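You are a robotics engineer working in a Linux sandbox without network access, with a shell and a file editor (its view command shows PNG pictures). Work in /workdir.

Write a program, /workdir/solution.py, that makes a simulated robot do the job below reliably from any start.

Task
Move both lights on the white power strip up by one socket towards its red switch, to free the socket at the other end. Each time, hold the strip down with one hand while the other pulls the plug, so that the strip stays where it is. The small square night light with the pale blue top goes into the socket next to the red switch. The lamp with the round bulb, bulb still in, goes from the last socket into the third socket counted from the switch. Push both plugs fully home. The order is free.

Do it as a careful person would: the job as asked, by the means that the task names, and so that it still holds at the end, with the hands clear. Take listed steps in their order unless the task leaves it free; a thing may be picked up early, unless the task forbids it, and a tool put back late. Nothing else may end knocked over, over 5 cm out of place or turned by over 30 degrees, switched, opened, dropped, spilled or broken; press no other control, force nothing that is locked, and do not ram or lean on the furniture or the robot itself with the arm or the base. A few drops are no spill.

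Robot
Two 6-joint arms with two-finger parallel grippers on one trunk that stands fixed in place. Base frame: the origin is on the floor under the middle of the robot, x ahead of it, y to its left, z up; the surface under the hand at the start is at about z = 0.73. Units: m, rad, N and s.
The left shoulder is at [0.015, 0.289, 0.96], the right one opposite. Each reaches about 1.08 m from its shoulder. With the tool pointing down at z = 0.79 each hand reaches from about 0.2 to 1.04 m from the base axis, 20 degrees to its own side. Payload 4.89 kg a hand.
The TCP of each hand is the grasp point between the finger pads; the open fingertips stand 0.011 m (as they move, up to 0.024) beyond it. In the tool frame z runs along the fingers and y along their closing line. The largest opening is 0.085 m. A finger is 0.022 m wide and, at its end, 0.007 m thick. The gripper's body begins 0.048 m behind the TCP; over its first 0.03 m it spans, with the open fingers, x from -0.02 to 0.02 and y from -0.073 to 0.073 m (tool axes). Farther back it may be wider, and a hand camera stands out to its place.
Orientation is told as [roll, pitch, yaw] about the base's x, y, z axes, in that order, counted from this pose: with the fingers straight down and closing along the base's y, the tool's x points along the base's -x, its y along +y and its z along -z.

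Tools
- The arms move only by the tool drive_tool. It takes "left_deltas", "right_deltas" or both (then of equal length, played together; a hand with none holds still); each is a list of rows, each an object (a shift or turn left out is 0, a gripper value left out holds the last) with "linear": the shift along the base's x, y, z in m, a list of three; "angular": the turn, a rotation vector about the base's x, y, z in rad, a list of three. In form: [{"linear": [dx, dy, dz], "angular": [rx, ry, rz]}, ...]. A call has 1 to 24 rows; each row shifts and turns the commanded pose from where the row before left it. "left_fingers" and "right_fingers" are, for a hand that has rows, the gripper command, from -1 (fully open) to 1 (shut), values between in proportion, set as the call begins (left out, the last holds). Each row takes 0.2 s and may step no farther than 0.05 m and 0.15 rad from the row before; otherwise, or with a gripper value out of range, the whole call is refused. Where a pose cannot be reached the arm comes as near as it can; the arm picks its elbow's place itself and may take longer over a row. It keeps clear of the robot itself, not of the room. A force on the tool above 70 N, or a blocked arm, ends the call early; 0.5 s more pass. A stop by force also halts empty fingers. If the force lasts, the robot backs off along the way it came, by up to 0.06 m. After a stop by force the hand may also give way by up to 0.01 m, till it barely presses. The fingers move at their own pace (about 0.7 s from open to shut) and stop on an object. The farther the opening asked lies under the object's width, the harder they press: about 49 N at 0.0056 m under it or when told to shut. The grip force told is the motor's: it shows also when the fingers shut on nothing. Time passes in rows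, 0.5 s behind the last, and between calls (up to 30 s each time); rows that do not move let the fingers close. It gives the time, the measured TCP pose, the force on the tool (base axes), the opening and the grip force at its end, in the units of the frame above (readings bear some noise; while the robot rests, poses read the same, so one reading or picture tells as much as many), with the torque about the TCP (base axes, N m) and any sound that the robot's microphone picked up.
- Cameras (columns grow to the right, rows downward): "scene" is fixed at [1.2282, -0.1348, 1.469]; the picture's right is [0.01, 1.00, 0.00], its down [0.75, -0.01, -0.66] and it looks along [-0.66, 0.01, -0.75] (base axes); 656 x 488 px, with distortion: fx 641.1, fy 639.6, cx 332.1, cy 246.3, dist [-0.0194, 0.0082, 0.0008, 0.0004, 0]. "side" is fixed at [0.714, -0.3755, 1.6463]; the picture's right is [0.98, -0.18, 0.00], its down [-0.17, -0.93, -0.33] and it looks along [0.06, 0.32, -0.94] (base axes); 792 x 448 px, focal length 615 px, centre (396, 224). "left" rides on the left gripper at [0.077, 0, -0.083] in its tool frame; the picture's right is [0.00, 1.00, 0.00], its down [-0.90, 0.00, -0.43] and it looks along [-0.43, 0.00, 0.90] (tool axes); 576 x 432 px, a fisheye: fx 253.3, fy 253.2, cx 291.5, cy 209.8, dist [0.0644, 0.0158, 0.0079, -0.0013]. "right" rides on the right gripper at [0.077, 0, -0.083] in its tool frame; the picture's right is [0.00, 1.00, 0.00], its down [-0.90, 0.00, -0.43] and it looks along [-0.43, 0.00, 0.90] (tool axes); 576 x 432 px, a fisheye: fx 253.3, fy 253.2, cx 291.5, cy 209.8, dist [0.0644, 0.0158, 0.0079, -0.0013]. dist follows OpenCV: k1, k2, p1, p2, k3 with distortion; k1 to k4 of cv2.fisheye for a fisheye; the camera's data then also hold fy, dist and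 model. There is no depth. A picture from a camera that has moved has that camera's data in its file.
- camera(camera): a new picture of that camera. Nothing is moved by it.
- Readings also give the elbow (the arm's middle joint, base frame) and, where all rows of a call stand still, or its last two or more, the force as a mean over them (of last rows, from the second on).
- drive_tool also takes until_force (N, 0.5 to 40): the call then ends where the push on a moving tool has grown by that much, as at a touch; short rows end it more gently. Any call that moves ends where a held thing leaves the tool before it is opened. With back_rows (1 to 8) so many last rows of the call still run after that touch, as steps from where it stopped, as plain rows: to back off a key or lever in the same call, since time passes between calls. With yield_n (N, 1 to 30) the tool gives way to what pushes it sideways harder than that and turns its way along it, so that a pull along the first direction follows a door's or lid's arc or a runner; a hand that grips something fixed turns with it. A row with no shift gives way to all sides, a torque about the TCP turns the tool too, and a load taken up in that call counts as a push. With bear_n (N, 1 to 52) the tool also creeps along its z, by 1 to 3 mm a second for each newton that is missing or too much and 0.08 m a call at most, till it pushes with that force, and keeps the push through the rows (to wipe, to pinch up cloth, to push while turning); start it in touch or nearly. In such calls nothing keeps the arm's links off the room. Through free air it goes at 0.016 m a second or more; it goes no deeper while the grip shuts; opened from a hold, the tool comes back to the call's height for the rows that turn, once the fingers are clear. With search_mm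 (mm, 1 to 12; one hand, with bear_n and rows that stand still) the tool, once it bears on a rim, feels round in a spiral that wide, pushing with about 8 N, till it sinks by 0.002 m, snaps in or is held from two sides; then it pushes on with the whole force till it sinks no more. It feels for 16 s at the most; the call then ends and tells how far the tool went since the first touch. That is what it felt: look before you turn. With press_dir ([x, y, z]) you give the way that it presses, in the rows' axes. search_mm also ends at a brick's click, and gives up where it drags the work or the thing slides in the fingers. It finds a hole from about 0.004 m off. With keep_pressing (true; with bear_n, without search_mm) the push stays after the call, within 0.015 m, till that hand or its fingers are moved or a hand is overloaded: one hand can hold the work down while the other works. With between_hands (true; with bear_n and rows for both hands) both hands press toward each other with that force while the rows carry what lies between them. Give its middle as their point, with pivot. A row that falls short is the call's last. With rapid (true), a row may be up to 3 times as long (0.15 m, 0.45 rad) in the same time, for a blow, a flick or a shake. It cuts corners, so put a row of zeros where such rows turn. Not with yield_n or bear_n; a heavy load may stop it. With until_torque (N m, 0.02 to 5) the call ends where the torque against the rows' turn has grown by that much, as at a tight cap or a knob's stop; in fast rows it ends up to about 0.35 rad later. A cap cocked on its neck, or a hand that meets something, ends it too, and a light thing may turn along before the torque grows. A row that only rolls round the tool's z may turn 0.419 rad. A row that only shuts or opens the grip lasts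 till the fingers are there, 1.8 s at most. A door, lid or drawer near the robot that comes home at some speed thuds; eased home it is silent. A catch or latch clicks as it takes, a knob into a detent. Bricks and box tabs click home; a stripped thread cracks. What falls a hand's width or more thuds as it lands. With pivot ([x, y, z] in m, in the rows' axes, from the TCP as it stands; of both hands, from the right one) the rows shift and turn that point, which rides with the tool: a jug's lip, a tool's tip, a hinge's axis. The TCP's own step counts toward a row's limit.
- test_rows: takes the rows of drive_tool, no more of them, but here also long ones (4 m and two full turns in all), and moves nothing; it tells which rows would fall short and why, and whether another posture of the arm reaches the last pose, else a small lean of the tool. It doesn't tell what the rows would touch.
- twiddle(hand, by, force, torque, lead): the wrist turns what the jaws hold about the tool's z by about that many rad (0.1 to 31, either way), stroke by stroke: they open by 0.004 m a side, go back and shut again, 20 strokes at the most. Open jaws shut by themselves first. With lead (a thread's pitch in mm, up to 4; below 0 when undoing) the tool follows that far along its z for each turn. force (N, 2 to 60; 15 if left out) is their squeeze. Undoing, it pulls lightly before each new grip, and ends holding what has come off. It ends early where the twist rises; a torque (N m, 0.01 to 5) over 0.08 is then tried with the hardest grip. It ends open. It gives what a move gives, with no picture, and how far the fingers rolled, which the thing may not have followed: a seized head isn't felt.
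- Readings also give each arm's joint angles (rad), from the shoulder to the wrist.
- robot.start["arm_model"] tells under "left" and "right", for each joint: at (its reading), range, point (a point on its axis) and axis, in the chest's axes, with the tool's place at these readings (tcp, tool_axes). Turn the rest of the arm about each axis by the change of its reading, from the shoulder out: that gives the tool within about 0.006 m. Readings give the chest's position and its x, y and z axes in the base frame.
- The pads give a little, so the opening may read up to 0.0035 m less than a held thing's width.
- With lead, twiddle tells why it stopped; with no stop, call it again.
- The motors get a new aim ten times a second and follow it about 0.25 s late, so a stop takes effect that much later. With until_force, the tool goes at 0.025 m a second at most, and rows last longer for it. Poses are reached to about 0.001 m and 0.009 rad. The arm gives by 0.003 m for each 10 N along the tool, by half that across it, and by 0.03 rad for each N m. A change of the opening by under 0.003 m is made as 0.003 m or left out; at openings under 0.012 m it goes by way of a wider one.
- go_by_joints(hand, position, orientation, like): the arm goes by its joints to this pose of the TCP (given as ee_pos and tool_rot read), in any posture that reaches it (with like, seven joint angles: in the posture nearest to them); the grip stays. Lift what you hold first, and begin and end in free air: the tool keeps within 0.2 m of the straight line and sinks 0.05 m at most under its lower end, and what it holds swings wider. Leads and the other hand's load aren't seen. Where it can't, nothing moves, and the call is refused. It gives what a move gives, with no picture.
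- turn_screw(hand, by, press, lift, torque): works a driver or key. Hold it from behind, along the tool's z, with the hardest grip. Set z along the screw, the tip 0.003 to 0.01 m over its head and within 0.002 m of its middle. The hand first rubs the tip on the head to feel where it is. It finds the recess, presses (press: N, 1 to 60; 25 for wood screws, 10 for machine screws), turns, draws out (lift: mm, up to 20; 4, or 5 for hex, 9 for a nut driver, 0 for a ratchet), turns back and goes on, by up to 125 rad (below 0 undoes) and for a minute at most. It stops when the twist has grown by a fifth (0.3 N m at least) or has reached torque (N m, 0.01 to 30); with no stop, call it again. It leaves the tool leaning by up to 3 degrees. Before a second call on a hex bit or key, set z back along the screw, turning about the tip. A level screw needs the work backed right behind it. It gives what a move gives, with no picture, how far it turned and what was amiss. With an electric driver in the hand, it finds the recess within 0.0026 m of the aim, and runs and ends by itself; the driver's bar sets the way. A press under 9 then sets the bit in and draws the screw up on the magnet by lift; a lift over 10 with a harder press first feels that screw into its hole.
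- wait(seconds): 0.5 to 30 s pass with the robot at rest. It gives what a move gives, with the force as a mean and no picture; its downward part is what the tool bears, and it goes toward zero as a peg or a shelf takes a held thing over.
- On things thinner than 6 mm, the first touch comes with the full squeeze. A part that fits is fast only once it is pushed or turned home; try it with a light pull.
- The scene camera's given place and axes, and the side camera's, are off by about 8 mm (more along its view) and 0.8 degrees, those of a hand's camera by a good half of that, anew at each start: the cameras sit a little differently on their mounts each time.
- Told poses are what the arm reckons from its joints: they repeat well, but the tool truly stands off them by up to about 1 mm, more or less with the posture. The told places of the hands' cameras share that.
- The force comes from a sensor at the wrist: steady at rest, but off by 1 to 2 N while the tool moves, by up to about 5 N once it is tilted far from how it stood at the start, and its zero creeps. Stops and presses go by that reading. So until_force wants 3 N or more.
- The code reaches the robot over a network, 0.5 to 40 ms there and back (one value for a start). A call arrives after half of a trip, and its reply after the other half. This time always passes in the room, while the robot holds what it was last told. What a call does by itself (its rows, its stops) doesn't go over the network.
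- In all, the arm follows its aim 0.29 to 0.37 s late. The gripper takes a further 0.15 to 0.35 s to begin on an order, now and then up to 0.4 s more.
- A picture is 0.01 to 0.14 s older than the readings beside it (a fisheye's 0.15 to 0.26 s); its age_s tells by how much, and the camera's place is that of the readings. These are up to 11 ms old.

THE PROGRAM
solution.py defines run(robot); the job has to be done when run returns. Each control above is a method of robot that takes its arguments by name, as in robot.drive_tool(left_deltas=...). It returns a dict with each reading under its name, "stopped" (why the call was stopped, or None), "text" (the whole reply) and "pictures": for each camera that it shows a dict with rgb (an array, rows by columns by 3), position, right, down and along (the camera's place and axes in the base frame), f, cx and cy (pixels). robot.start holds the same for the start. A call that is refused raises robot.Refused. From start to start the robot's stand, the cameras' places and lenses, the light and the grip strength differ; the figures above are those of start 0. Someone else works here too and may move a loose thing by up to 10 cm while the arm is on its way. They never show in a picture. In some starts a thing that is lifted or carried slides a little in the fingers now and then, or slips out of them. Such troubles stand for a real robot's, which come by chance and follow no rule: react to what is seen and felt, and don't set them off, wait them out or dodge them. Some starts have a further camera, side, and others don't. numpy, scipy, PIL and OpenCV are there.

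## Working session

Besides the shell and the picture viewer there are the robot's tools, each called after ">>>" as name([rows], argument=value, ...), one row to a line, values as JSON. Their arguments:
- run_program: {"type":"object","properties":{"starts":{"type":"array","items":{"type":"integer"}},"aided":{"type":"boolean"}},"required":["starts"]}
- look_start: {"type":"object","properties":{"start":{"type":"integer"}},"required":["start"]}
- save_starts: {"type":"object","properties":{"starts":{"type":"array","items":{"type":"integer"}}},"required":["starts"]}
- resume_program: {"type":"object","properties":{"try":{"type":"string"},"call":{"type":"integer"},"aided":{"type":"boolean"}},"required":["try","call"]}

Start 0 reads:
t: 0.0
left_ee_pos: [0.549, 0.11, 1.0395]
left_tool_rot: [-0.002, 0.002, -0.002]
left_contact_force: [0.0, 0.0, 0.0]
left_wrist_torque: [0.0, 0.0, 0.0]
left_opening: 0.0853
left_grip_force: 0.2
left_joint angles: [0.33, 0.197, 0.0, 1.62, 1.813, 1.569, 0.328]
left_elbow: [0.136, 0.386, 1.377]
right_ee_pos: [0.4924, -0.3852, 0.9815]
right_tool_rot: [0.0, -0.002, -0.002]
right_contact_force: [0.0, 0.0, 0.0]
right_wrist_torque: [0.0, 0.0, 0.0]
right_opening: 0.0853
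right_grip_force: 0.0
right_joint angles: [-0.234, -0.108, 0.0, 2.096, 1.99, 1.571, -0.232]
right_elbow: [0.0171, -0.4029, 1.3829]
chest position: [0.0001, 0.0, 0.9599]
chest axes: [[1.0, 0.0, 0.0], [0.0, 1.0, 0.0], [0.0, 0.0, 1.0]]
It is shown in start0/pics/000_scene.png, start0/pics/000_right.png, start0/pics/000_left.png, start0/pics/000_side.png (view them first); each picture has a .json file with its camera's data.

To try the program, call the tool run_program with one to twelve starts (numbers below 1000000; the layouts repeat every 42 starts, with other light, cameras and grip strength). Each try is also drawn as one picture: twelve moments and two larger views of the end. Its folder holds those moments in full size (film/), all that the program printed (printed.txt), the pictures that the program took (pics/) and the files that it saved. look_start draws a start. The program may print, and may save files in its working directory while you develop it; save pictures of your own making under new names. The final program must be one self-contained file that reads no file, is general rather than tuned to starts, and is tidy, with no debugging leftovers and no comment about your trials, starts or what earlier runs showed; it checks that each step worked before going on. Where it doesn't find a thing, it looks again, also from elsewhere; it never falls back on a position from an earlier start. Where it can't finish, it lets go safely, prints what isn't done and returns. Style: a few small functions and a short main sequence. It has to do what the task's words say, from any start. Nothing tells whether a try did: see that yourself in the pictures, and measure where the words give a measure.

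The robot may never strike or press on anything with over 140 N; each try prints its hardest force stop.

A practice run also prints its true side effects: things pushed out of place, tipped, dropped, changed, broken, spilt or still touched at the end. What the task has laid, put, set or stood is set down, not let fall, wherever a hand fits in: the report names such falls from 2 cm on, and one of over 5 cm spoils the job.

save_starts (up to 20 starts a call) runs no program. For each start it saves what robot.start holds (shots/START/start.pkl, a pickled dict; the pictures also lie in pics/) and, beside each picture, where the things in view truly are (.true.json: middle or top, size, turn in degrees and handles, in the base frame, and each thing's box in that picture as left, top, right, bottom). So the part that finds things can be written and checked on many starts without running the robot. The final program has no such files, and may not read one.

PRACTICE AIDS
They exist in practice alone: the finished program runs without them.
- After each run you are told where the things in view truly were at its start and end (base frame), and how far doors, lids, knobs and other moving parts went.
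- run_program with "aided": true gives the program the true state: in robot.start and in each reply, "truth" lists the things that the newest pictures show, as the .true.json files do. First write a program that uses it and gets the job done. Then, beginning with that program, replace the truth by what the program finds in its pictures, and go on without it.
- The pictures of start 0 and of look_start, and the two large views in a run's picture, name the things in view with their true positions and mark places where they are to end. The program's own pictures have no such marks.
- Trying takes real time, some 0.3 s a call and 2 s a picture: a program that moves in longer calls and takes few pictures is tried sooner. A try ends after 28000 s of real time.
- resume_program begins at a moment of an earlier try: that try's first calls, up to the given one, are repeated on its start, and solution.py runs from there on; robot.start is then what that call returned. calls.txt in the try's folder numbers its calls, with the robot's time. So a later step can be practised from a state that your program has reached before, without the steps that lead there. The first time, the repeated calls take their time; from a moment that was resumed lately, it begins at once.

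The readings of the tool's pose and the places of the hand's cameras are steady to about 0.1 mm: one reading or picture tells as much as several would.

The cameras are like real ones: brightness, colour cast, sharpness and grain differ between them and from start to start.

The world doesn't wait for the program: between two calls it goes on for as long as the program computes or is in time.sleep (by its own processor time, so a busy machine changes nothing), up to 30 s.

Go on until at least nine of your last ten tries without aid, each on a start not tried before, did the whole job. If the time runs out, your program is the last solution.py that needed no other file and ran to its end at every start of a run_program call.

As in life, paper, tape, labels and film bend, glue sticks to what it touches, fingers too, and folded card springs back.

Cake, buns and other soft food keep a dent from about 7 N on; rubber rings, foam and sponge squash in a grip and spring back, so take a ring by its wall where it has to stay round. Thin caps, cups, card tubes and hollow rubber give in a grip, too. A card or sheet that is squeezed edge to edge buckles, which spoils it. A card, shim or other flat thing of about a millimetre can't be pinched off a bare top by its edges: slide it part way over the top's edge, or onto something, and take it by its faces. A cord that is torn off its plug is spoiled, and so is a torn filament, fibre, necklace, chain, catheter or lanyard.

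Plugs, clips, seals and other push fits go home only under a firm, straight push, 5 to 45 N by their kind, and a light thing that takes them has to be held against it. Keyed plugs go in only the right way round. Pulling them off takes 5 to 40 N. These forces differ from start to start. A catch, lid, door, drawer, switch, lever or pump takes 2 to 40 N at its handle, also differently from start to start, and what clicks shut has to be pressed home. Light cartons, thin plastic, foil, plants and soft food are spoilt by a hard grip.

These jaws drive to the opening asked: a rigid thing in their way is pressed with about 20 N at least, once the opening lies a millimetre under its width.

```bash
cd /workdir; ls -laR . | head -50; cat start0/pics/*.json; nproc; python3 -c "import cv2, scipy, numpy; print(cv2.__version__, scipy.__version__, numpy.__version__)"
```

```text
.:
total 16
drwxr-xr-x  4 agent agent 4096 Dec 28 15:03 .
drwxr-xr-x 22 root  root  4096 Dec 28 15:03 ..
drwxr-xr-x  2 agent agent 4096 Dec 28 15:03 pics
drwxr-xr-x  3 agent agent 4096 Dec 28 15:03 start0

./pics:
total 8
drwxr-xr-x 2 agent agent 4096 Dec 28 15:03 .
drwxr-xr-x 4 agent agent 4096 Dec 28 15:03 ..

./start0:
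total 12
drwxr-xr-x 3 agent agent 4096 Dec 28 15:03 .
drwxr-xr-x 4 agent agent 4096 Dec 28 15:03 ..
drwxr-xr-x 2 agent agent 4096 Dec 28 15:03 pics

./start0/pics:
total 1760
drwxr-xr-x 2 agent agent   4096 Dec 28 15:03 .
drwxr-xr-x 3 agent agent   4096 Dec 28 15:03 ..
-rw-r--r-- 1 agent agent    270 Jan  1  1970 000_left.json
-rw-r--r-- 1 agent agent 384992 Jan  1  1970 000_left.png
-rw-r--r-- 1 agent agent    273 Jan  1  1970 000_right.json
-rw-r--r-- 1 agent agent 335216 Jan  1  1970 000_right.png
-rw-r--r-- 1 agent agent    275 Jan  1  1970 000_scene.json
-rw-r--r-- 1 agent agent 412329 Jan  1  1970 000_scene.png
-rw-r--r-- 1 agent agent    197 Jan  1  1970 000_side.json
-rw-r--r-- 1 agent agent 642245 Jan  1  1970 000_side.png
{"position": [0.4719, 0.111, 1.1226], "right": [0.001, 1.0, -0.002], "down": [0.9036, -0.0002, 0.4284], "along": [0.4284, -0.0022, -0.9036], "f": 253.3, "cx": 291.5, "cy": 209.8, "fy": 253.2, "dist": [0.0644, 0.0158, 0.0079, -0.0013], "model": "fisheye", "age_s": 0.179}{"position": [0.4156, -0.3854, 1.0645], "right": [0.001, 1.0, -0.0013], "down": [0.9023, -0.0003, 0.4312], "along": [0.4312, -0.0017, -0.9023], "f": 253.3, "cx": 291.5, "cy": 209.8, "fy": 253.2, "dist": [0.0644, 0.0158, 0.0079, -0.0013], "model": "fisheye", "age_s": 0.243}{"position": [1.2282, -0.1348, 1.469], "right": [0.0143, 0.9999, 0.0], "down": [0.7505, -0.0108, -0.6608], "along": [-0.6608, 0.0095, -0.7505], "f": 641.1, "cx": 332.1, "cy": 246.3, "fy": 639.6, "dist": [-0.0194, 0.0082, 0.0008, 0.0004, 0], "model": "radial", "age_s": 0.035}{"position": [0.714, -0.3755, 1.6463], "right": [0.9833, -0.1821, 0.0], "down": [-0.1721, -0.9292, -0.3272], "along": [0.0596, 0.3217, -0.945], "f": 615.4, "cx": 396.0, "cy": 224.0, "age_s": 0.031}2
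4.12.0 1.16.1 2.3.5
```

View /workdir/start0/pics/000_scene.png

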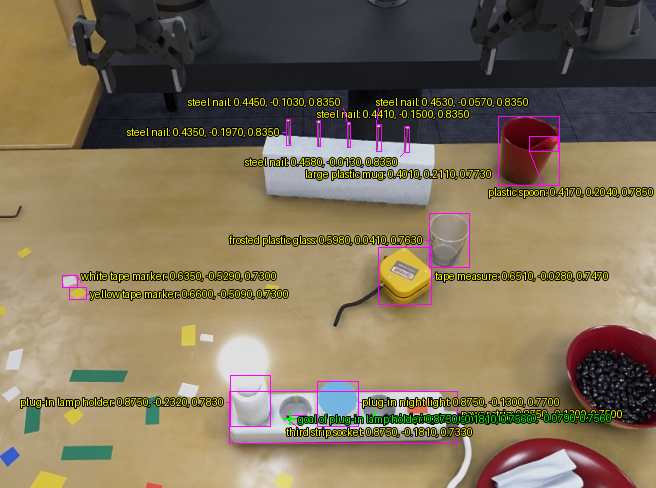

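View /workdir/start0/pics/000_right.png

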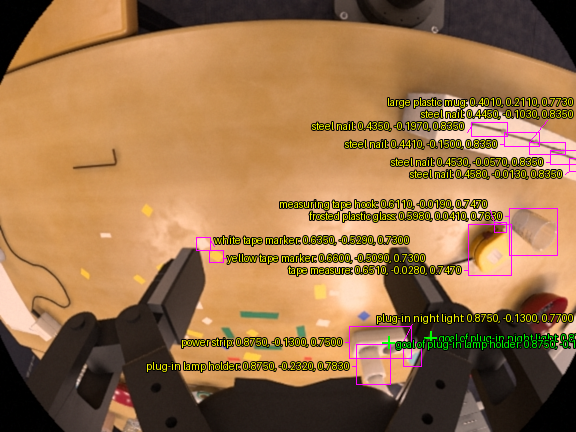

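View /workdir/start0/pics/000_left.png

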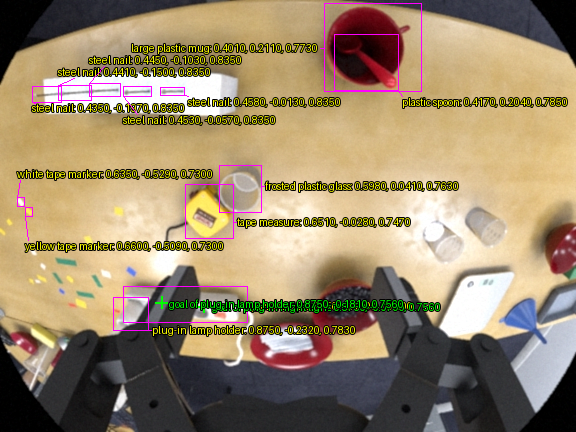

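View /workdir/start0/pics/000_side.png

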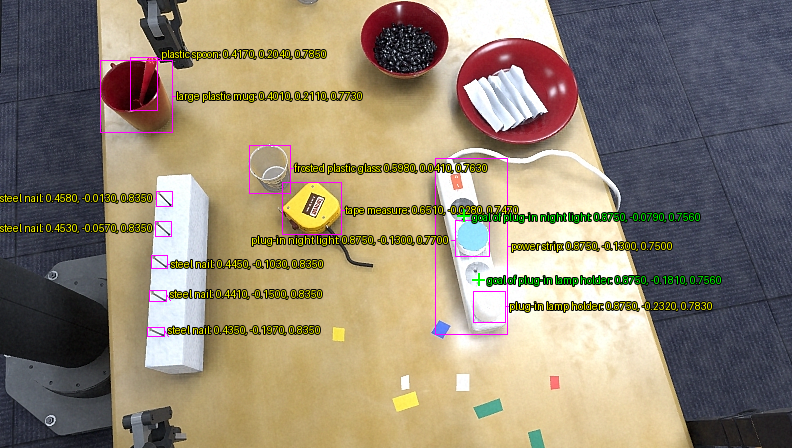

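>>> save_starts(starts=[0,1,2,3,4,5,6,7,8,9,10,11,12,13,14,15,16,17,18,19])

```text
shots/0: start.pkl, pics/000_scene.true.json, pics/000_right.true.json, pics/000_left.true.json, pics/000_side.true.json
shots/1: start.pkl, pics/000_scene.true.json, pics/000_right.true.json, pics/000_left.true.json, pics/000_side.true.json
shots/2: start.pkl, pics/000_scene.true.json, pics/000_right.true.json, pics/000_left.true.json, pics/000_side.true.json
shots/3: start.pkl, pics/000_scene.true.json, pics/000_right.true.json, pics/000_left.true.json, pics/000_side.true.json
shots/4: start.pkl, pics/000_scene.true.json, pics/000_right.true.json, pics/000_left.true.json, pics/000_side.true.json
shots/5: start.pkl, pics/000_scene.true.json, pics/000_right.true.json, pics/000_left.true.json, pics/000_side.true.json
shots/6: start.pkl, pics/000_scene.true.json, pics/000_right.true.json, pics/000_left.true.json, pics/000_side.true.json
shots/7: start.pkl, pics/000_scene.true.json, pics/000_right.true.json, pics/000_left.true.json, pics/000_side.true.json
shots/8: start.pkl, pics/000_scene.true.json, pics/000_right.true.json, pics/000_left.true.json, pics/000_side.true.json
shots/9: start.pkl, pics/000_scene.true.json, pics/000_right.true.json, pics/000_left.true.json, pics/000_side.true.json
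shots/10: start.pkl, pics/000_scene.true.json, pics/000_right.true.json, pics/000_left.true.json, pics/000_side.true.json
shots/11: start.pkl, pics/000_scene.true.json, pics/000_right.true.json, pics/000_left.true.json, pics/000_side.true.json
shots/12: start.pkl, pics/000_scene.true.json, pics/000_right.true.json, pics/000_left.true.json, pics/000_side.true.json
shots/13: start.pkl, pics/000_scene.true.json, pics/000_right.true.json, pics/000_left.true.json, pics/000_side.true.json
shots/14: start.pkl, pics/000_scene.true.json, pics/000_right.true.json, pics/000_left.true.json, pics/000_side.true.json
shots/15: start.pkl, pics/000_scene.true.json, pics/000_right.true.json, pics/000_left.true.json, pics/000_side.true.json
shots/16: start.pkl, pics/000_scene.true.json, pics/000_right.true.json, pics/000_left.true.json, pics/000_side.true.json
shots/17: start.pkl, pics/000_scene.true.json, pics/000_right.true.json, pics/000_left.true.json, pics/000_side.true.json
shots/18: start.pkl, pics/000_scene.true.json, pics/000_right.true.json, pics/000_left.true.json, pics/000_side.true.json
shots/19: start.pkl, pics/000_scene.true.json, pics/000_right.true.json, pics/000_left.true.json, pics/000_side.true.json
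```

```bash
cd /workdir; ls shots/0 shots/0/pics; cat shots/0/pics/000_scene.true.json; python3 -c "
import pickle
s=pickle.load(open('shots/0/start.pkl','rb'))
for k,v in s.items():
    if k=='pictures':
        for c,p in v.items(): print(c,{a:(b if a!='rgb' else b.shape) for a,b in p.items()})
    else: print(k,repr(v))
"
```

```text
shots/0:
pics
start.pkl

shots/0/pics:
000_left.json
000_left.png
000_left.true.json
000_right.json
000_right.png
000_right.true.json
000_scene.json
000_scene.png
000_scene.true.json
000_side.json
000_side.png
000_side.true.json
{"time_s": 0.0, "things": [{"name": "power strip", "centre": [0.875, -0.13, 0.75], "size": [0.262, 0.053, 0.04], "yaw": -90.0, "tilt": 0, "foot_top_z": [0.73, 0.77], "box": [229, 391, 457, 443]}, {"name": "plug-in night light", "centre": [0.875, -0.13, 0.77], "size": [0.049, 0.049, 0.07], "yaw": -90.0, "tilt": 0, "foot_top_z": [0.735, 0.805], "box": [317, 381, 358, 426]}, {"name": "plug-in lamp holder", "centre": [0.875, -0.232, 0.783], "size": [0.041, 0.041, 0.095], "yaw": -90.0, "tilt": 0, "foot_top_z": [0.735, 0.831], "box": [230, 375, 270, 426]}, {"name": "third strip socket", "centre": [0.875, -0.181, 0.733], "moves": "slides", "axis": [0.0, -1.0, 0.0], "now": 0.0, "shut_open": [0.0, 0.0], "box": [286, 415, 306, 418]}, {"name": "steel nail", "centre": [0.435, -0.197, 0.835], "size": [0.005, 0.005, 0.073], "yaw": -97.0, "tilt": 0, "foot_top_z": [0.798, 0.871], "box": [286, 119, 290, 145]}, {"name": "steel nail", "centre": [0.458, -0.013, 0.835], "size": [0.005, 0.005, 0.073], "yaw": -97.0, "tilt": 0, "foot_top_z": [0.798, 0.871], "box": [404, 126, 409, 152]}, {"name": "steel nail", "centre": [0.441, -0.15, 0.835], "size": [0.005, 0.005, 0.073], "yaw": -97.0, "tilt": 0, "foot_top_z": [0.798, 0.871], "box": [317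, 120, 320, 146]}, {"name": "steel nail", "centre": [0.453, -0.057, 0.835], "size": [0.005, 0.005, 0.073], "yaw": -97.0, "tilt": 0, "foot_top_z": [0.798, 0.871], "box": [376, 124, 381, 151]}, {"name": "frosted plastic glass", "centre": [0.598, 0.041, 0.763], "size": [0.058, 0.058, 0.066], "yaw": -70.0, "tilt": 0, "foot_top_z": [0.73, 0.796], "box": [429, 213, 469, 267]}, {"name": "plastic spoon", "centre": [0.417, 0.204, 0.785], "size": [0.133, 0.033, 0.016], "yaw": -149.0, "tilt": 52, "foot_top_z": [0.727, 0.843], "box": [529, 136, 558, 151]}, {"name": "steel nail", "centre": [0.445, -0.103, 0.835], "size": [0.005, 0.005, 0.073], "yaw": -97.0, "tilt": 0, "foot_top_z": [0.798, 0.871], "box": [347, 122, 350, 147]}, {"name": "large plastic mug", "centre": [0.401, 0.211, 0.773], "size": [0.119, 0.09, 0.085], "yaw": 120.0, "tilt": 0, "foot_top_z": [0.73, 0.815], "box": [498, 116, 559, 185]}, {"name": "white tape marker", "centre": [0.635, -0.529, 0.73], "size": [0.019, 0.018, 0.0], "yaw": -152.0, "tilt": 0, "foot_top_z": [0.73, 0.73], "box": [62, 275, 77, 287]}, {"name": "measuring tape hook", "centre": [0.611, -0.019, 0.747], "handles": [[0.601, -0.021, 0.746]], "moves": "slides", "axis": [-0.8, -0.6, 0.0], "now": -0.0, "shut_open": [0.0, 0.045]}, {"name": "yellow tape marker", "centre": [0.66, -0.509, 0.73], "size": [0.018, 0.017, 0.0], "yaw": -128.0, "tilt": 0, "foot_top_z": [0.73, 0.73], "box": [69, 287, 86, 299]}, {"name": "tape measure", "centre": [0.651, -0.028, 0.747], "size": [0.069, 0.066, 0.034], "yaw": -143.0, "tilt": 0, "foot_top_z": [0.73, 0.764], "box": [378, 247, 431, 304]}]}stopped None
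text 't: 0.0\nleft_ee_pos: [0.549, 0.11, 1.0395]\nleft_tool_rot: [-0.002, 0.002, -0.002]\nleft_contact_force: [0.0, 0.0, 0.0]\nleft_wrist_torque: [0.0, 0.0, 0.0]\nleft_opening: 0.0853\nleft_grip_force: 0.2\nleft_joint angles: [0.33, 0.197, 0.0, 1.62, 1.813, 1.569, 0.328]\nleft_elbow: [0.136, 0.386, 1.377]\nright_ee_pos: [0.4924, -0.3852, 0.9815]\nright_tool_rot: [0.0, -0.002, -0.002]\nright_contact_force: [0.0, 0.0, 0.0]\nright_wrist_torque: [0.0, 0.0, 0.0]\nright_opening: 0.0853\nright_grip_force: 0.0\nright_joint angles: [-0.234, -0.108, 0.0, 2.096, 1.99, 1.571, -0.232]\nright_elbow: [0.0171, -0.4029, 1.3829]\nchest position: [0.0001, 0.0, 0.9599]\nchest axes: [[1.0, 0.0, 0.0], [0.0, 1.0, 0.0], [0.0, 0.0, 1.0]]'
t 0.0
left_ee_pos [0.549, 0.11, 1.0395]
left_tool_rot [-0.002, 0.002, -0.002]
left_contact_force [0.0, 0.0, 0.0]
left_wrist_torque [0.0, 0.0, 0.0]
left_opening 0.0853
left_grip_force 0.2
left_joint angles [0.33, 0.197, 0.0, 1.62, 1.813, 1.569, 0.328]
left_elbow [0.136, 0.386, 1.377]
right_ee_pos [0.4924, -0.3852, 0.9815]
right_tool_rot [0.0, -0.002, -0.002]
right_contact_force [0.0, 0.0, 0.0]
right_wrist_torque [0.0, 0.0, 0.0]
right_opening 0.0853
right_grip_force 0.0
right_joint angles [-0.234, -0.108, 0.0, 2.096, 1.99, 1.571, -0.232]
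right_elbow [0.0171, -0.4029, 1.3829]
chest position [0.0001, 0.0, 0.9599]
chest axes [[1.0, 0.0, 0.0], [0.0, 1.0, 0.0], [0.0, 0.0, 1.0]]
scene {'position': array([ 1.2282, -0.1348,  1.469 ]), 'right': array([0.0143, 0.9999, 0.    ]), 'down': array([ 0.7505, -0.0108, -0.6608]), 'along': array([-0.6608,  0.0095, -0.7505]), 'f': 641.1, 'cx': 332.1, 'cy': 246.3, 'fy': 639.6, 'dist': array([-0.0194,  0.0082,  0.0008,  0.0004,  0.    ]), 'model': 'radial', 'age_s': 0.035, 'rgb': (488, 656, 3)}
right {'position': array([ 0.4156, -0.3854,  1.0645]), 'right': array([ 0.001 ,  1.    , -0.0013]), 'down': array([ 9.023e-01, -3.000e-04,  4.312e-01]), 'along': array([ 0.4312, -0.0017, -0.9023]), 'f': 253.3, 'cx': 291.5, 'cy': 209.8, 'fy': 253.2, 'dist': array([ 0.0644,  0.0158,  0.0079, -0.0013]), 'model': 'fisheye', 'age_s': 0.243, 'rgb': (432, 576, 3)}
left {'position': array([0.4719, 0.111 , 1.1226]), 'right': array([ 0.001,  1.   , -0.002]), 'down': array([ 9.036e-01, -2.000e-04,  4.284e-01]), 'along': array([ 0.4284, -0.0022, -0.9036]), 'f': 253.3, 'cx': 291.5, 'cy': 209.8, 'fy': 253.2, 'dist': array([ 0.0644,  0.0158,  0.0079, -0.0013]), 'model': 'fisheye', 'age_s': 0.179, 'rgb': (432, 576, 3)}
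side {'position': array([ 0.714 , -0.3755,  1.6463]), 'right': array([ 0.9833, -0.1821,  0.    ]), 'down': array([-0.1721, -0.9292, -0.3272]), 'along': array([ 0.0596,  0.3217, -0.945 ]), 'f': 615.4, 'cx': 396.0, 'cy': 224.0, 'age_s': 0.031, 'rgb': (448, 792, 3)}
arm_model {'left': {'at': [0.33039, 0.1967, 0.0, 1.61897, 1.8141, 1.56923, 0.32847], 'range': [[-2.96706, 2.96706], [-1.65806, 1.95477], [0.0, 0.0], [0.03491, 2.86234], [-1.15192, 4.76475], [-2.96706, 2.96706], [-3.05433, 3.05433]], 'point': [[0.06, 0.42, 0.0], [0.0152, 0.2895, 0.0], [0.0152, 0.2895, 0.0], [0.1363, 0.3864, 0.4168], [0.496, 0.263, 0.3218], [0.4548, 0.1429, 0.3218], [0.5492, 0.1104, 0.2217]], 'axis': [[0.0, 0.0, -1.0], [0.3245, 0.9459, 0.0], [0.0, 0.0, 0.0], [0.3245, 0.9459, 0.0], [-0.3245, -0.9459, 0.0], [0.9459, -0.3245, -0.0015], [0.0019, 0.0011, 1.0]], 'slides': [False, False, False, False, False, False, False], 'tcp': [0.5489, 0.1102, 0.0796], 'tool_axes': [[-1.0, 0.002, 0.0019], [0.002, 1.0, -0.0011], [-0.0019, -0.0011, -1.0]]}, 'right': {'at': [-0.23353, -0.10838, 0.0, 2.09684, 1.98985, 1.57115, -0.23161], 'range': [[-2.96706, 2.96706], [-1.65806, 1.95477], [0.0, 0.0], [0.03491, 2.86234], [-1.15192, 4.76475], [-2.96706, 2.96706], [-3.05433, 3.05433]], 'point': [[0.06, -0.42, 0.0], [0.0919, -0.2857, 0.0], [0.0919, -0.2857, 0.0], [0.0169, -0.4025, 0.4225], [0.3655, -0.4855, 0.2635], [0.3948, -0.3619, 0.2635], [0.4923, -0.3852, 0.1636]], 'axis': [[0.0, 0.0, 1.0], [0.2315, 0.9728, 0.0], [0.0, 0.0, 0.0], [0.2315, 0.9728, 0.0], [-0.2315, -0.9728, 0.0], [-0.9728, 0.2315, -0.0013], [0.0012, -0.0007, -1.0]], 'slides': [False, False, False, False, False, False, False], 'tcp': [0.4924, -0.3853, 0.0216], 'tool_axes': [[-1.0, 0.002, -0.0012], [0.002, 1.0, -0.0007], [0.0012, -0.0007, -1.0]]}}
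```

>>> save_starts(starts=[20,21,22,23,24,25,26,27,28,29])

```text
shots/20: start.pkl, pics/000_scene.true.json, pics/000_right.true.json, pics/000_left.true.json, pics/000_side.true.json
shots/21: start.pkl, pics/000_scene.true.json, pics/000_right.true.json, pics/000_left.true.json, pics/000_side.true.json
shots/22: start.pkl, pics/000_scene.true.json, pics/000_right.true.json, pics/000_left.true.json, pics/000_side.true.json
shots/23: start.pkl, pics/000_scene.true.json, pics/000_right.true.json, pics/000_left.true.json, pics/000_side.true.json
shots/24: start.pkl, pics/000_scene.true.json, pics/000_right.true.json, pics/000_left.true.json, pics/000_side.true.json
shots/25: start.pkl, pics/000_scene.true.json, pics/000_right.true.json, pics/000_left.true.json, pics/000_side.true.json
shots/26: start.pkl, pics/000_scene.true.json, pics/000_right.true.json, pics/000_left.true.json, pics/000_side.true.json
shots/27: start.pkl, pics/000_scene.true.json, pics/000_right.true.json, pics/000_left.true.json, pics/000_side.true.json
shots/28: start.pkl, pics/000_scene.true.json, pics/000_right.true.json, pics/000_left.true.json, pics/000_side.true.json
shots/29: start.pkl, pics/000_scene.true.json, pics/000_right.true.json, pics/000_left.true.json, pics/000_side.true.json
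```

```bash
cd /workdir; cat > summ.py <<'E'
import json,glob,pickle,sys,numpy as np,os
ids=sorted(int(os.path.basename(d)) for d in glob.glob('shots/*'))
for i in ids:
    s=pickle.load(open(f'shots/{i}/start.pkl','rb'))
    th={}
    for f in glob.glob(f'shots/{i}/pics/*.true.json'):
        for t in json.load(open(f))['things']: th[t['name']]=t
    p=th.get('power strip');n=th.get('plug-in night light');l=th.get('plug-in lamp holder')
    print(i,list(s['pictures']),p and (p['centre'],p['size'],p['yaw']),n and (n['centre'],n['size'],n['yaw']),l and (l['centre'],l['size'],l['yaw']),s['chest position'],s['pictures']['scene']['position'])
E
python3 summ.py
python3 -c "
from PIL import Image
import pickle
for k in range(3):
  W=Image.new('RGB',(656*3,488*4))
  for j in range(12):
    i=k*12+j
    if i>=30: break
    s=pickle.load(open(f'shots/{i}/start.pkl','rb'))
    W.paste(Image.fromarray(s['pictures']['scene']['rgb']),(656*(j%3),488*(j//3)))
  W.save(f'pics/m{k}.png')
"
```

```text
0 ['scene', 'right', 'left', 'side'] ([0.875, -0.13, 0.75], [0.262, 0.053, 0.04], -90.0) ([0.875, -0.13, 0.77], [0.049, 0.049, 0.07], -90.0) ([0.875, -0.232, 0.783], [0.041, 0.041, 0.095], -90.0) [0.0001, 0.0, 0.9599] [ 1.2282 -0.1348  1.469 ]
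1 ['scene', 'right', 'left', 'side'] ([0.825, -0.18, 0.75], [0.262, 0.053, 0.04], -90.0) ([0.825, -0.18, 0.77], [0.049, 0.049, 0.07], -90.0) ([0.825, -0.282, 0.783], [0.041, 0.041, 0.095], -90.0) [0.0001, -0.0, 0.9598] [1.0069 0.1056 1.5081]
2 ['scene', 'right', 'left', 'side'] ([0.825, -0.13, 0.75], [0.262, 0.053, 0.04], -90.0) ([0.825, -0.13, 0.77], [0.049, 0.049, 0.07], -90.0) ([0.825, -0.232, 0.783], [0.041, 0.041, 0.095], -90.0) [-0.0, -0.0001, 0.96] [1.2534 0.1909 1.3374]
3 ['scene', 'right', 'left', 'side'] ([0.875, -0.13, 0.75], [0.262, 0.053, 0.04], -90.0) ([0.875, -0.13, 0.77], [0.049, 0.049, 0.07], -90.0) ([0.875, -0.232, 0.783], [0.041, 0.041, 0.095], -90.0) [0.0002, 0.0001, 0.96] [ 1.2308 -0.2527  1.5062]
4 ['scene', 'right', 'left', 'side'] ([0.825, -0.18, 0.75], [0.262, 0.053, 0.04], -90.0) ([0.825, -0.18, 0.77], [0.049, 0.049, 0.07], -90.0) ([0.825, -0.282, 0.783], [0.041, 0.041, 0.095], -90.0) [-0.0001, 0.0001, 0.96] [ 1.2547 -0.1587  1.3987]
5 ['scene', 'right', 'left', 'side'] ([0.825, -0.13, 0.75], [0.262, 0.053, 0.04], -90.0) ([0.825, -0.13, 0.77], [0.049, 0.049, 0.07], -90.0) ([0.825, -0.232, 0.783], [0.041, 0.041, 0.095], -90.0) [0.0, -0.0, 0.9599] [1.0558 0.2398 1.5021]
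6 ['scene', 'right', 'left', 'side'] ([0.875, -0.13, 0.75], [0.262, 0.053, 0.04], -90.0) ([0.875, -0.13, 0.77], [0.049, 0.049, 0.07], -90.0) ([0.875, -0.232, 0.783], [0.041, 0.041, 0.095], -90.0) [-0.0001, 0.0, 0.9599] [ 1.239  -0.1777  1.4923]
7 ['scene', 'right', 'left', 'side'] ([0.825, -0.18, 0.75], [0.262, 0.053, 0.04], -90.0) ([0.825, -0.18, 0.77], [0.049, 0.049, 0.07], -90.0) ([0.825, -0.282, 0.783], [0.041, 0.041, 0.095], -90.0) [0.0, 0.0, 0.9601] [ 1.429  -0.1173  1.7338]
8 ['scene', 'right', 'left', 'side'] ([0.825, -0.13, 0.75], [0.262, 0.053, 0.04], -90.0) ([0.825, -0.13, 0.77], [0.049, 0.049, 0.07], -90.0) ([0.825, -0.232, 0.783], [0.041, 0.041, 0.095], -90.0) [0.0001, 0.0001, 0.96] [1.0494 0.368  1.3859]
9 ['scene', 'right', 'left', 'side'] ([0.875, -0.13, 0.75], [0.262, 0.053, 0.04], -90.0) ([0.875, -0.13, 0.77], [0.049, 0.049, 0.07], -90.0) ([0.875, -0.232, 0.783], [0.041, 0.041, 0.095], -90.0) [0.0001, 0.0002, 0.96] [1.0348 0.2183 1.5885]
10 ['scene', 'right', 'left', 'side'] ([0.825, -0.18, 0.75], [0.262, 0.053, 0.04], -90.0) ([0.825, -0.18, 0.77], [0.049, 0.049, 0.07], -90.0) ([0.825, -0.282, 0.783], [0.041, 0.041, 0.095], -90.0) [-0.0002, 0.0001, 0.9601] [ 1.2194 -0.2482  1.4348]
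11 ['scene', 'right', 'left', 'side'] ([0.825, -0.13, 0.75], [0.262, 0.053, 0.04], -90.0) ([0.825, -0.13, 0.77], [0.049, 0.049, 0.07], -90.0) ([0.825, -0.232, 0.783], [0.041, 0.041, 0.095], -90.0) [-0.0001, 0.0001, 0.96] [1.1065 0.4424 1.3135]
12 ['scene', 'right', 'left', 'side'] ([0.875, -0.13, 0.75], [0.262, 0.053, 0.04], -90.0) ([0.875, -0.13, 0.77], [0.049, 0.049, 0.07], -90.0) ([0.875, -0.232, 0.783], [0.041, 0.041, 0.095], -90.0) [-0.0, -0.0002, 0.9598] [ 1.2502 -0.131   1.5036]
13 ['scene', 'right', 'left', 'side'] ([0.825, -0.18, 0.75], [0.262, 0.053, 0.04], -90.0) ([0.825, -0.18, 0.77], [0.049, 0.049, 0.07], -90.0) ([0.825, -0.282, 0.783], [0.041, 0.041, 0.095], -90.0) [0.0001, -0.0002, 0.96] [ 1.43   -0.2834  1.7453]
14 ['scene', 'right', 'left', 'side'] ([0.825, -0.13, 0.75], [0.262, 0.053, 0.04], -90.0) ([0.825, -0.13, 0.77], [0.049, 0.049, 0.07], -90.0) ([0.825, -0.232, 0.783], [0.041, 0.041, 0.095], -90.0) [-0.0001, 0.0001, 0.96] [ 1.2231 -0.0894  1.5069]
15 ['scene', 'right', 'left', 'side'] ([0.875, -0.13, 0.75], [0.262, 0.053, 0.04], -90.0) ([0.875, -0.13, 0.77], [0.049, 0.049, 0.07], -90.0) ([0.875, -0.232, 0.783], [0.041, 0.041, 0.095], -90.0) [-0.0001, 0.0, 0.9599] [1.1289 0.326  1.8389]
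16 ['scene', 'right', 'left', 'side'] ([0.825, -0.18, 0.75], [0.262, 0.053, 0.04], -90.0) ([0.825, -0.18, 0.77], [0.049, 0.049, 0.07], -90.0) ([0.825, -0.282, 0.783], [0.041, 0.041, 0.095], -90.0) [0.0001, -0.0001, 0.96] [ 1.1737 -0.3787  1.4534]
17 ['scene', 'right', 'left', 'side'] ([0.825, -0.13, 0.75], [0.262, 0.053, 0.04], -90.0) ([0.825, -0.13, 0.77], [0.049, 0.049, 0.07], -90.0) ([0.825, -0.232, 0.783], [0.041, 0.041, 0.095], -90.0) [-0.0001, -0.0002, 0.96] [1.2975 0.1747 1.8018]
18 ['scene', 'right', 'left', 'side'] ([0.875, -0.13, 0.75], [0.262, 0.053, 0.04], -90.0) ([0.875, -0.13, 0.77], [0.049, 0.049, 0.07], -90.0) ([0.875, -0.232, 0.783], [0.041, 0.041, 0.095], -90.0) [-0.0, -0.0001, 0.96] [1.1588 0.0788 1.5365]
19 ['scene', 'right', 'left', 'side'] ([0.825, -0.18, 0.75], [0.262, 0.053, 0.04], -90.0) ([0.825, -0.18, 0.77], [0.049, 0.049, 0.07], -90.0) ([0.825, -0.282, 0.783], [0.041, 0.041, 0.095], -90.0) [0.0002, 0.0002, 0.96] [ 1.1445 -0.2742  1.5332]
20 ['scene', 'right', 'left', 'side'] ([0.825, -0.13, 0.75], [0.262, 0.053, 0.04], -90.0) ([0.825, -0.13, 0.77], [0.049, 0.049, 0.07], -90.0) ([0.825, -0.232, 0.783], [0.041, 0.041, 0.095], -90.0) [0.0, -0.0, 0.9603] [1.151  0.0876 1.4736]
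21 ['scene', 'right', 'left', 'side'] ([0.875, -0.13, 0.75], [0.262, 0.053, 0.04], -90.0) ([0.875, -0.13, 0.77], [0.049, 0.049, 0.07], -90.0) ([0.875, -0.232, 0.783], [0.041, 0.041, 0.095], -90.0) [-0.0001, -0.0001, 0.9601] [1.5122 0.0067 1.7058]
22 ['scene', 'right', 'left', 'side'] ([0.825, -0.18, 0.75], [0.262, 0.053, 0.04], -90.0) ([0.825, -0.18, 0.77], [0.049, 0.049, 0.07], -90.0) ([0.825, -0.282, 0.783], [0.041, 0.041, 0.095], -90.0) [-0.0, 0.0002, 0.9599] [0.9821 0.3133 1.4763]
23 ['scene', 'right', 'left', 'side'] ([0.825, -0.13, 0.75], [0.262, 0.053, 0.04], -90.0) ([0.825, -0.13, 0.77], [0.049, 0.049, 0.07], -90.0) ([0.825, -0.232, 0.783], [0.041, 0.041, 0.095], -90.0) [-0.0001, -0.0001, 0.9598] [1.0412 0.4786 1.2959]
24 ['scene', 'right', 'left', 'side'] ([0.875, -0.13, 0.75], [0.262, 0.053, 0.04], -90.0) ([0.875, -0.13, 0.77], [0.049, 0.049, 0.07], -90.0) ([0.875, -0.232, 0.783], [0.041, 0.041, 0.095], -90.0) [0.0001, -0.0002, 0.96] [ 1.1674 -0.4175  1.4553]
25 ['scene', 'right', 'left', 'side'] ([0.825, -0.18, 0.75], [0.262, 0.053, 0.04], -90.0) ([0.825, -0.18, 0.77], [0.049, 0.049, 0.07], -90.0) ([0.825, -0.282, 0.783], [0.041, 0.041, 0.095], -90.0) [0.0001, -0.0, 0.96] [1.2496 0.0726 1.446 ]
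26 ['scene', 'right', 'left', 'side'] ([0.825, -0.13, 0.75], [0.262, 0.053, 0.04], -90.0) ([0.825, -0.13, 0.77], [0.049, 0.049, 0.07], -90.0) ([0.825, -0.232, 0.783], [0.041, 0.041, 0.095], -90.0) [-0.0, 0.0001, 0.9601] [0.7304 0.5192 1.274 ]
27 ['scene', 'right', 'left', 'side'] ([0.875, -0.13, 0.75], [0.262, 0.053, 0.04], -90.0) ([0.875, -0.13, 0.77], [0.049, 0.049, 0.07], -90.0) ([0.875, -0.232, 0.783], [0.041, 0.041, 0.095], -90.0) [0.0002, -0.0, 0.9599] [ 1.1877 -0.3274  1.5868]
28 ['scene', 'right', 'left', 'side'] ([0.825, -0.18, 0.75], [0.262, 0.053, 0.04], -90.0) ([0.825, -0.18, 0.77], [0.049, 0.049, 0.07], -90.0) ([0.825, -0.282, 0.783], [0.041, 0.041, 0.095], -90.0) [-0.0, -0.0001, 0.9601] [ 1.186  -0.2599  1.4726]
29 ['scene', 'right', 'left', 'side'] ([0.825, -0.13, 0.75], [0.262, 0.053, 0.04], -90.0) ([0.825, -0.13, 0.77], [0.049, 0.049, 0.07], -90.0) ([0.825, -0.232, 0.783], [0.041, 0.041, 0.095], -90.0) [-0.0, -0.0, 0.9598] [1.1063 0.0751 1.4901]
```

View /workdir/pics/m0.png

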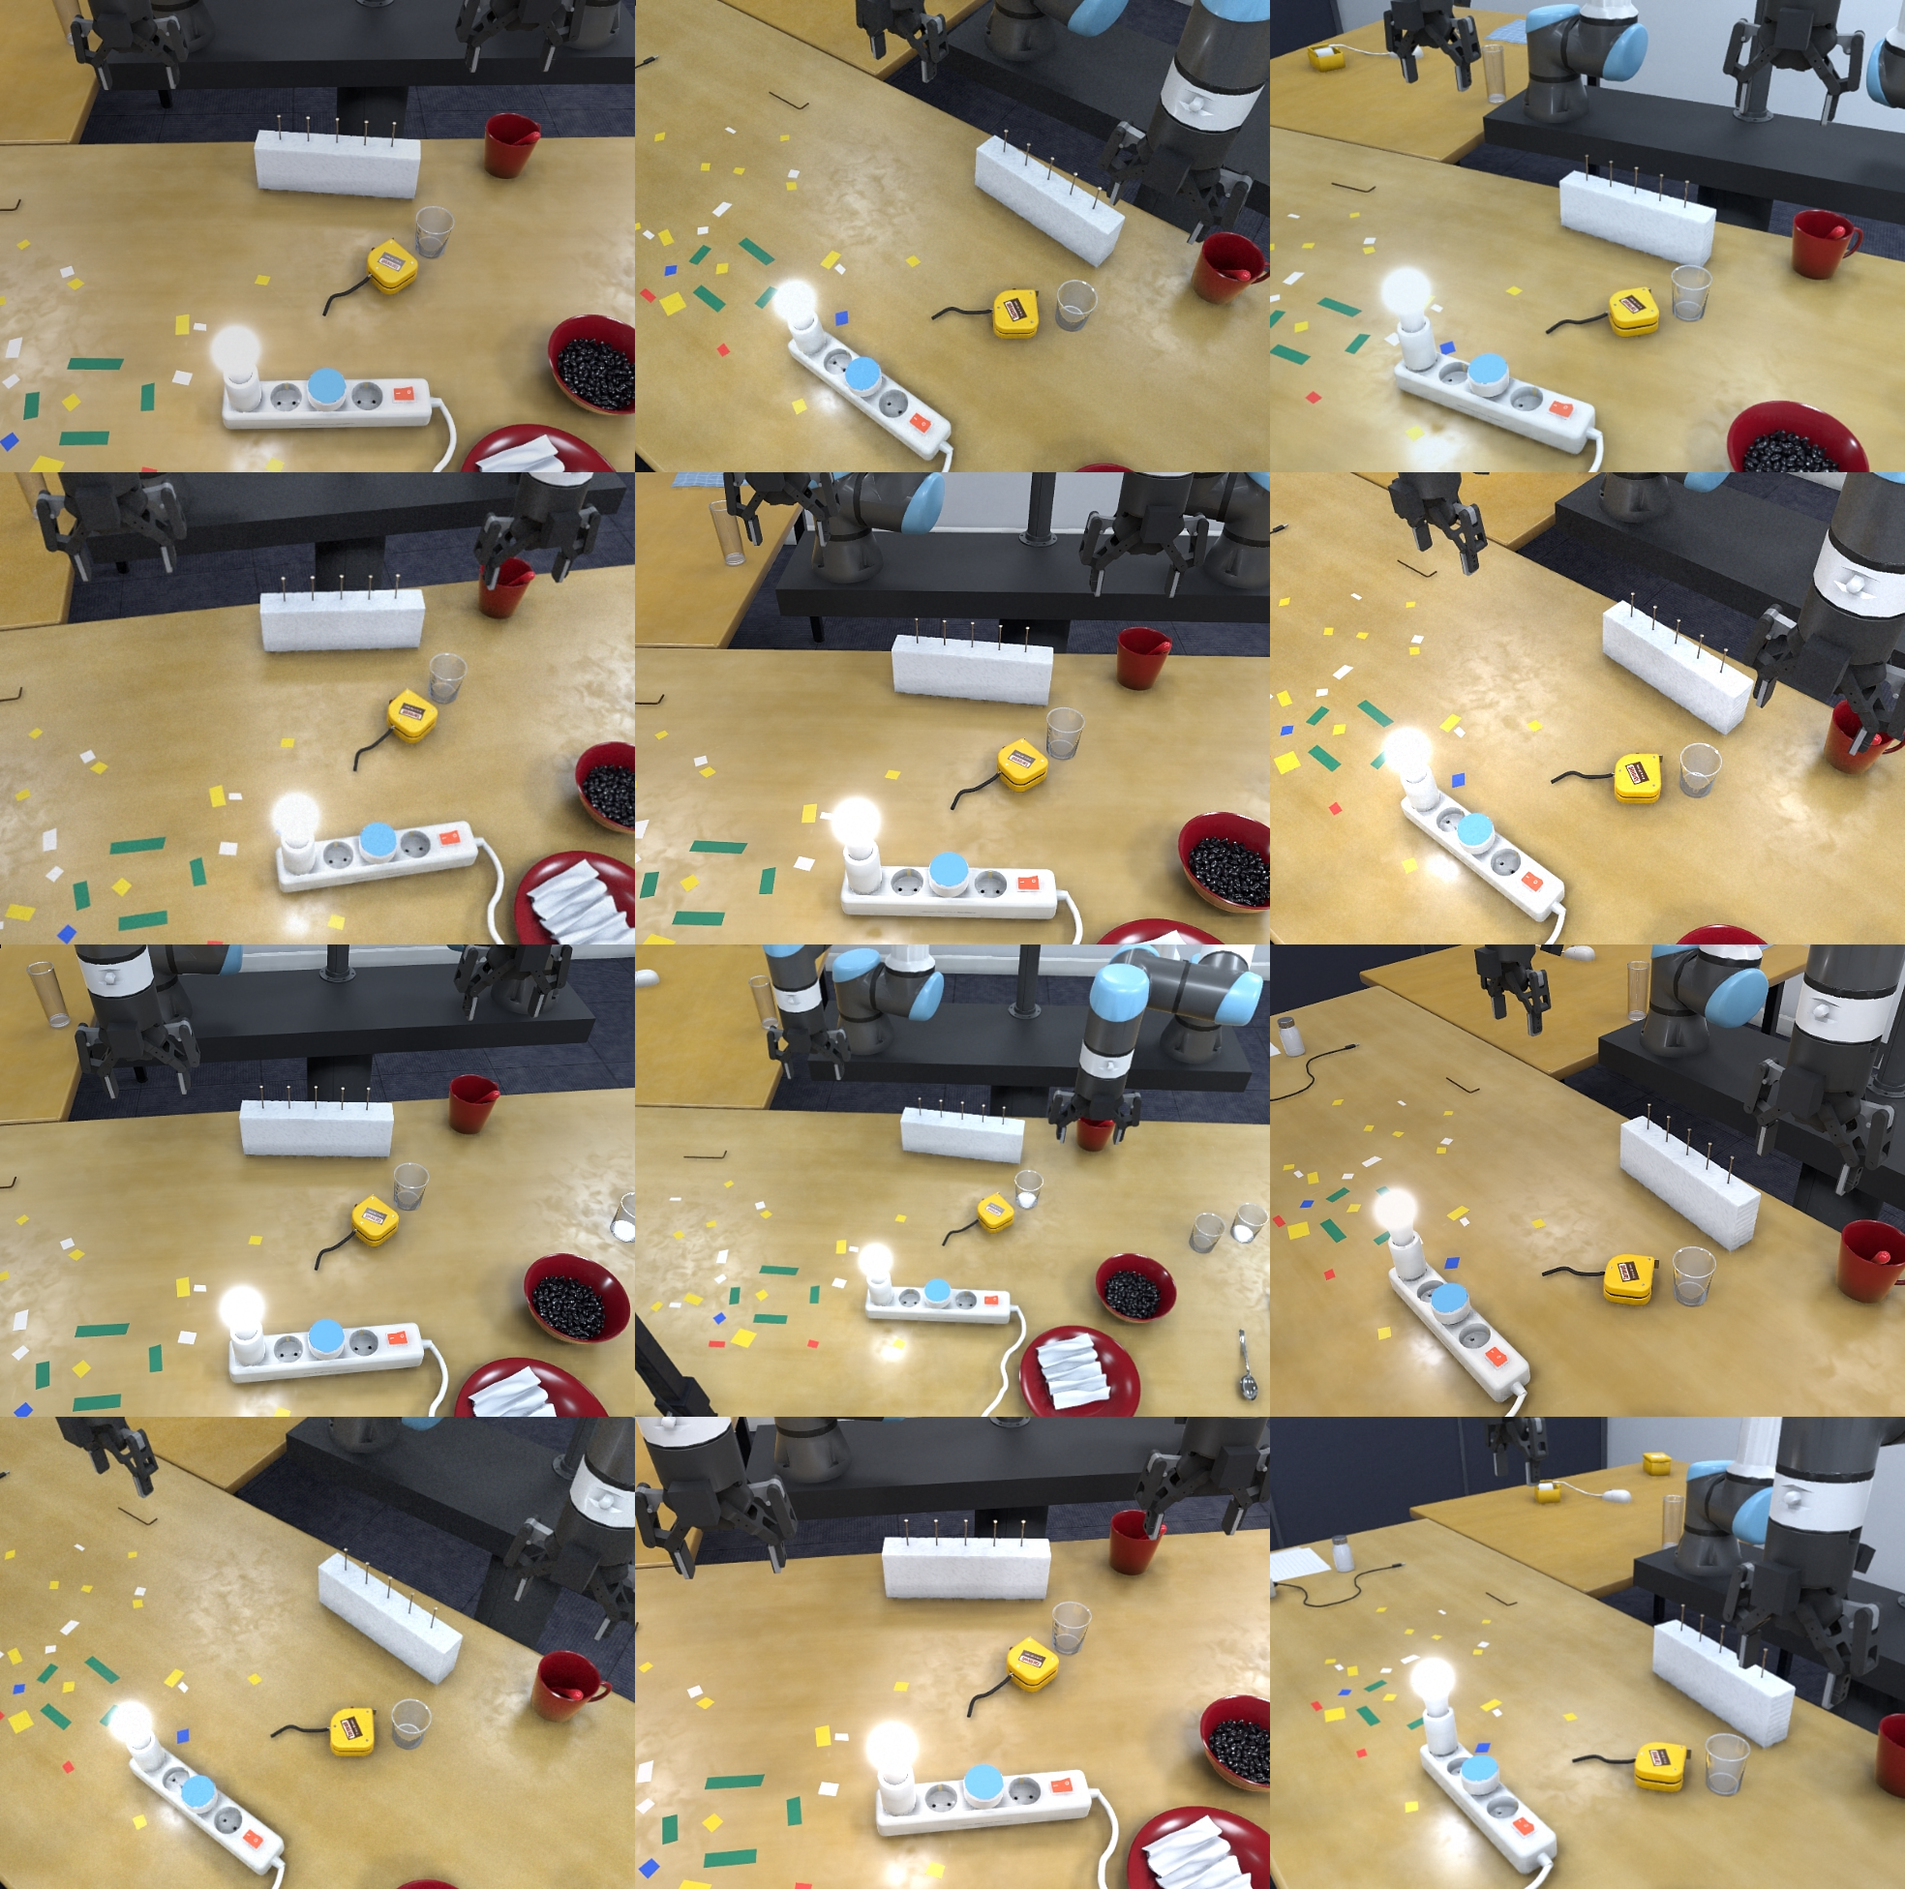

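```bash
cd /workdir; python3 -c "
from PIL import Image
import pickle,json
W=Image.new('RGB',(1600,1000))
for j,(i,c) in enumerate([(2,'scene'),(11,'scene'),(26,'scene'),(0,'side')]):
    s=pickle.load(open(f'shots/{i}/start.pkl','rb'))
    t=[t for t in json.load(open(f'shots/{i}/pics/000_{c}.true.json'))['things'] if t['name']=='power strip'][0]
    l,tp,r,b=t['box'];cx=(l+r)//2;cy=(tp+b)//2-25
    im=Image.fromarray(s['pictures'][c]['rgb']).crop((cx-176,cy-110,cx+176,cy+110)).resize((800,500),Image.LANCZOS)
    W.paste(im,(800*(j%2),500*(j//2)))
W.save('pics/z.png')
names=set()
import glob
for f in glob.glob('shots/*/pics/*.true.json'):
    if int(f.split('/')[1])%3: continue
    for t in json.load(open(f))['things']:
        k=(t['name'],tuple(t.get('centre',t.get('top',[]))),tuple(t.get('size',[])))
        if k not in names: names.add(k)
for n in sorted(names): print(n)
"
```

```text
('first strip socket', (0.875, -0.079, 0.733), ())
('frosted plastic glass', (0.598, 0.041, 0.763), (0.058, 0.058, 0.066))
('frosted plastic glass', (0.7, 0.39, 0.763), (0.058, 0.058, 0.066))
('green tape marker', (0.8, -0.449, 0.73), (0.075, 0.018, 0.0))
('large plastic mug', (0.401, 0.21, 0.773), (0.119, 0.09, 0.085))
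('large plastic mug', (0.401, 0.211, 0.773), (0.119, 0.09, 0.085))
('led light bulb', (0.875, -0.232, 0.857), (0.047, 0.047, 0.098))
('measuring tape hook', (0.611, -0.019, 0.747), ())
('plastic bowl', (0.844, 0.226, 0.761), (0.144, 0.144, 0.061))
('plastic spoon', (0.417, 0.204, 0.785), (0.133, 0.033, 0.016))
('plug-in lamp holder', (0.875, -0.232, 0.783), (0.041, 0.041, 0.095))
('plug-in night light', (0.875, -0.13, 0.77), (0.049, 0.049, 0.07))
('polystyrene foam block', (0.45, -0.102, 0.776), (0.272, 0.05, 0.093))
('power strip', (0.875, -0.13, 0.75), (0.262, 0.053, 0.04))
('steel nail', (0.435, -0.197, 0.835), (0.005, 0.005, 0.073))
('steel nail', (0.441, -0.15, 0.835), (0.005, 0.005, 0.073))
('steel nail', (0.445, -0.103, 0.835), (0.005, 0.005, 0.073))
('steel nail', (0.453, -0.058, 0.835), (0.005, 0.005, 0.073))
('steel nail', (0.453, -0.057, 0.835), (0.005, 0.005, 0.073))
('steel nail', (0.458, -0.014, 0.835), (0.005, 0.005, 0.073))
('steel nail', (0.458, -0.013, 0.835), (0.005, 0.005, 0.073))
('tape lock slider', (0.619, -0.048, 0.747), ())
('tape lock slider', (0.619, -0.047, 0.747), ())
('tape measure', (0.651, -0.029, 0.747), (0.069, 0.066, 0.034))
('tape measure', (0.651, -0.028, 0.747), (0.069, 0.066, 0.034))
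('third strip socket', (0.875, -0.181, 0.733), ())
('white tape marker', (0.635, -0.529, 0.73), (0.019, 0.018, 0.0))
('white tape marker', (0.742, -0.309, 0.73), (0.018, 0.011, 0.0))
('white tape marker', (0.772, -0.569, 0.73), (0.03, 0.018, 0.0))
('wrist strap', (0.693, -0.1, 0.736), ())
('yellow tape marker', (0.659, -0.223, 0.73), (0.019, 0.017, 0.0))
('yellow tape marker', (0.659, -0.222, 0.73), (0.019, 0.017, 0.0))
('yellow tape marker', (0.66, -0.509, 0.73), (0.018, 0.017, 0.0))
('yellow tape marker', (0.691, -0.617, 0.73), (0.016, 0.019, 0.0))
('yellow tape marker', (0.738, -0.335, 0.73), (0.034, 0.019, 0.0))
```

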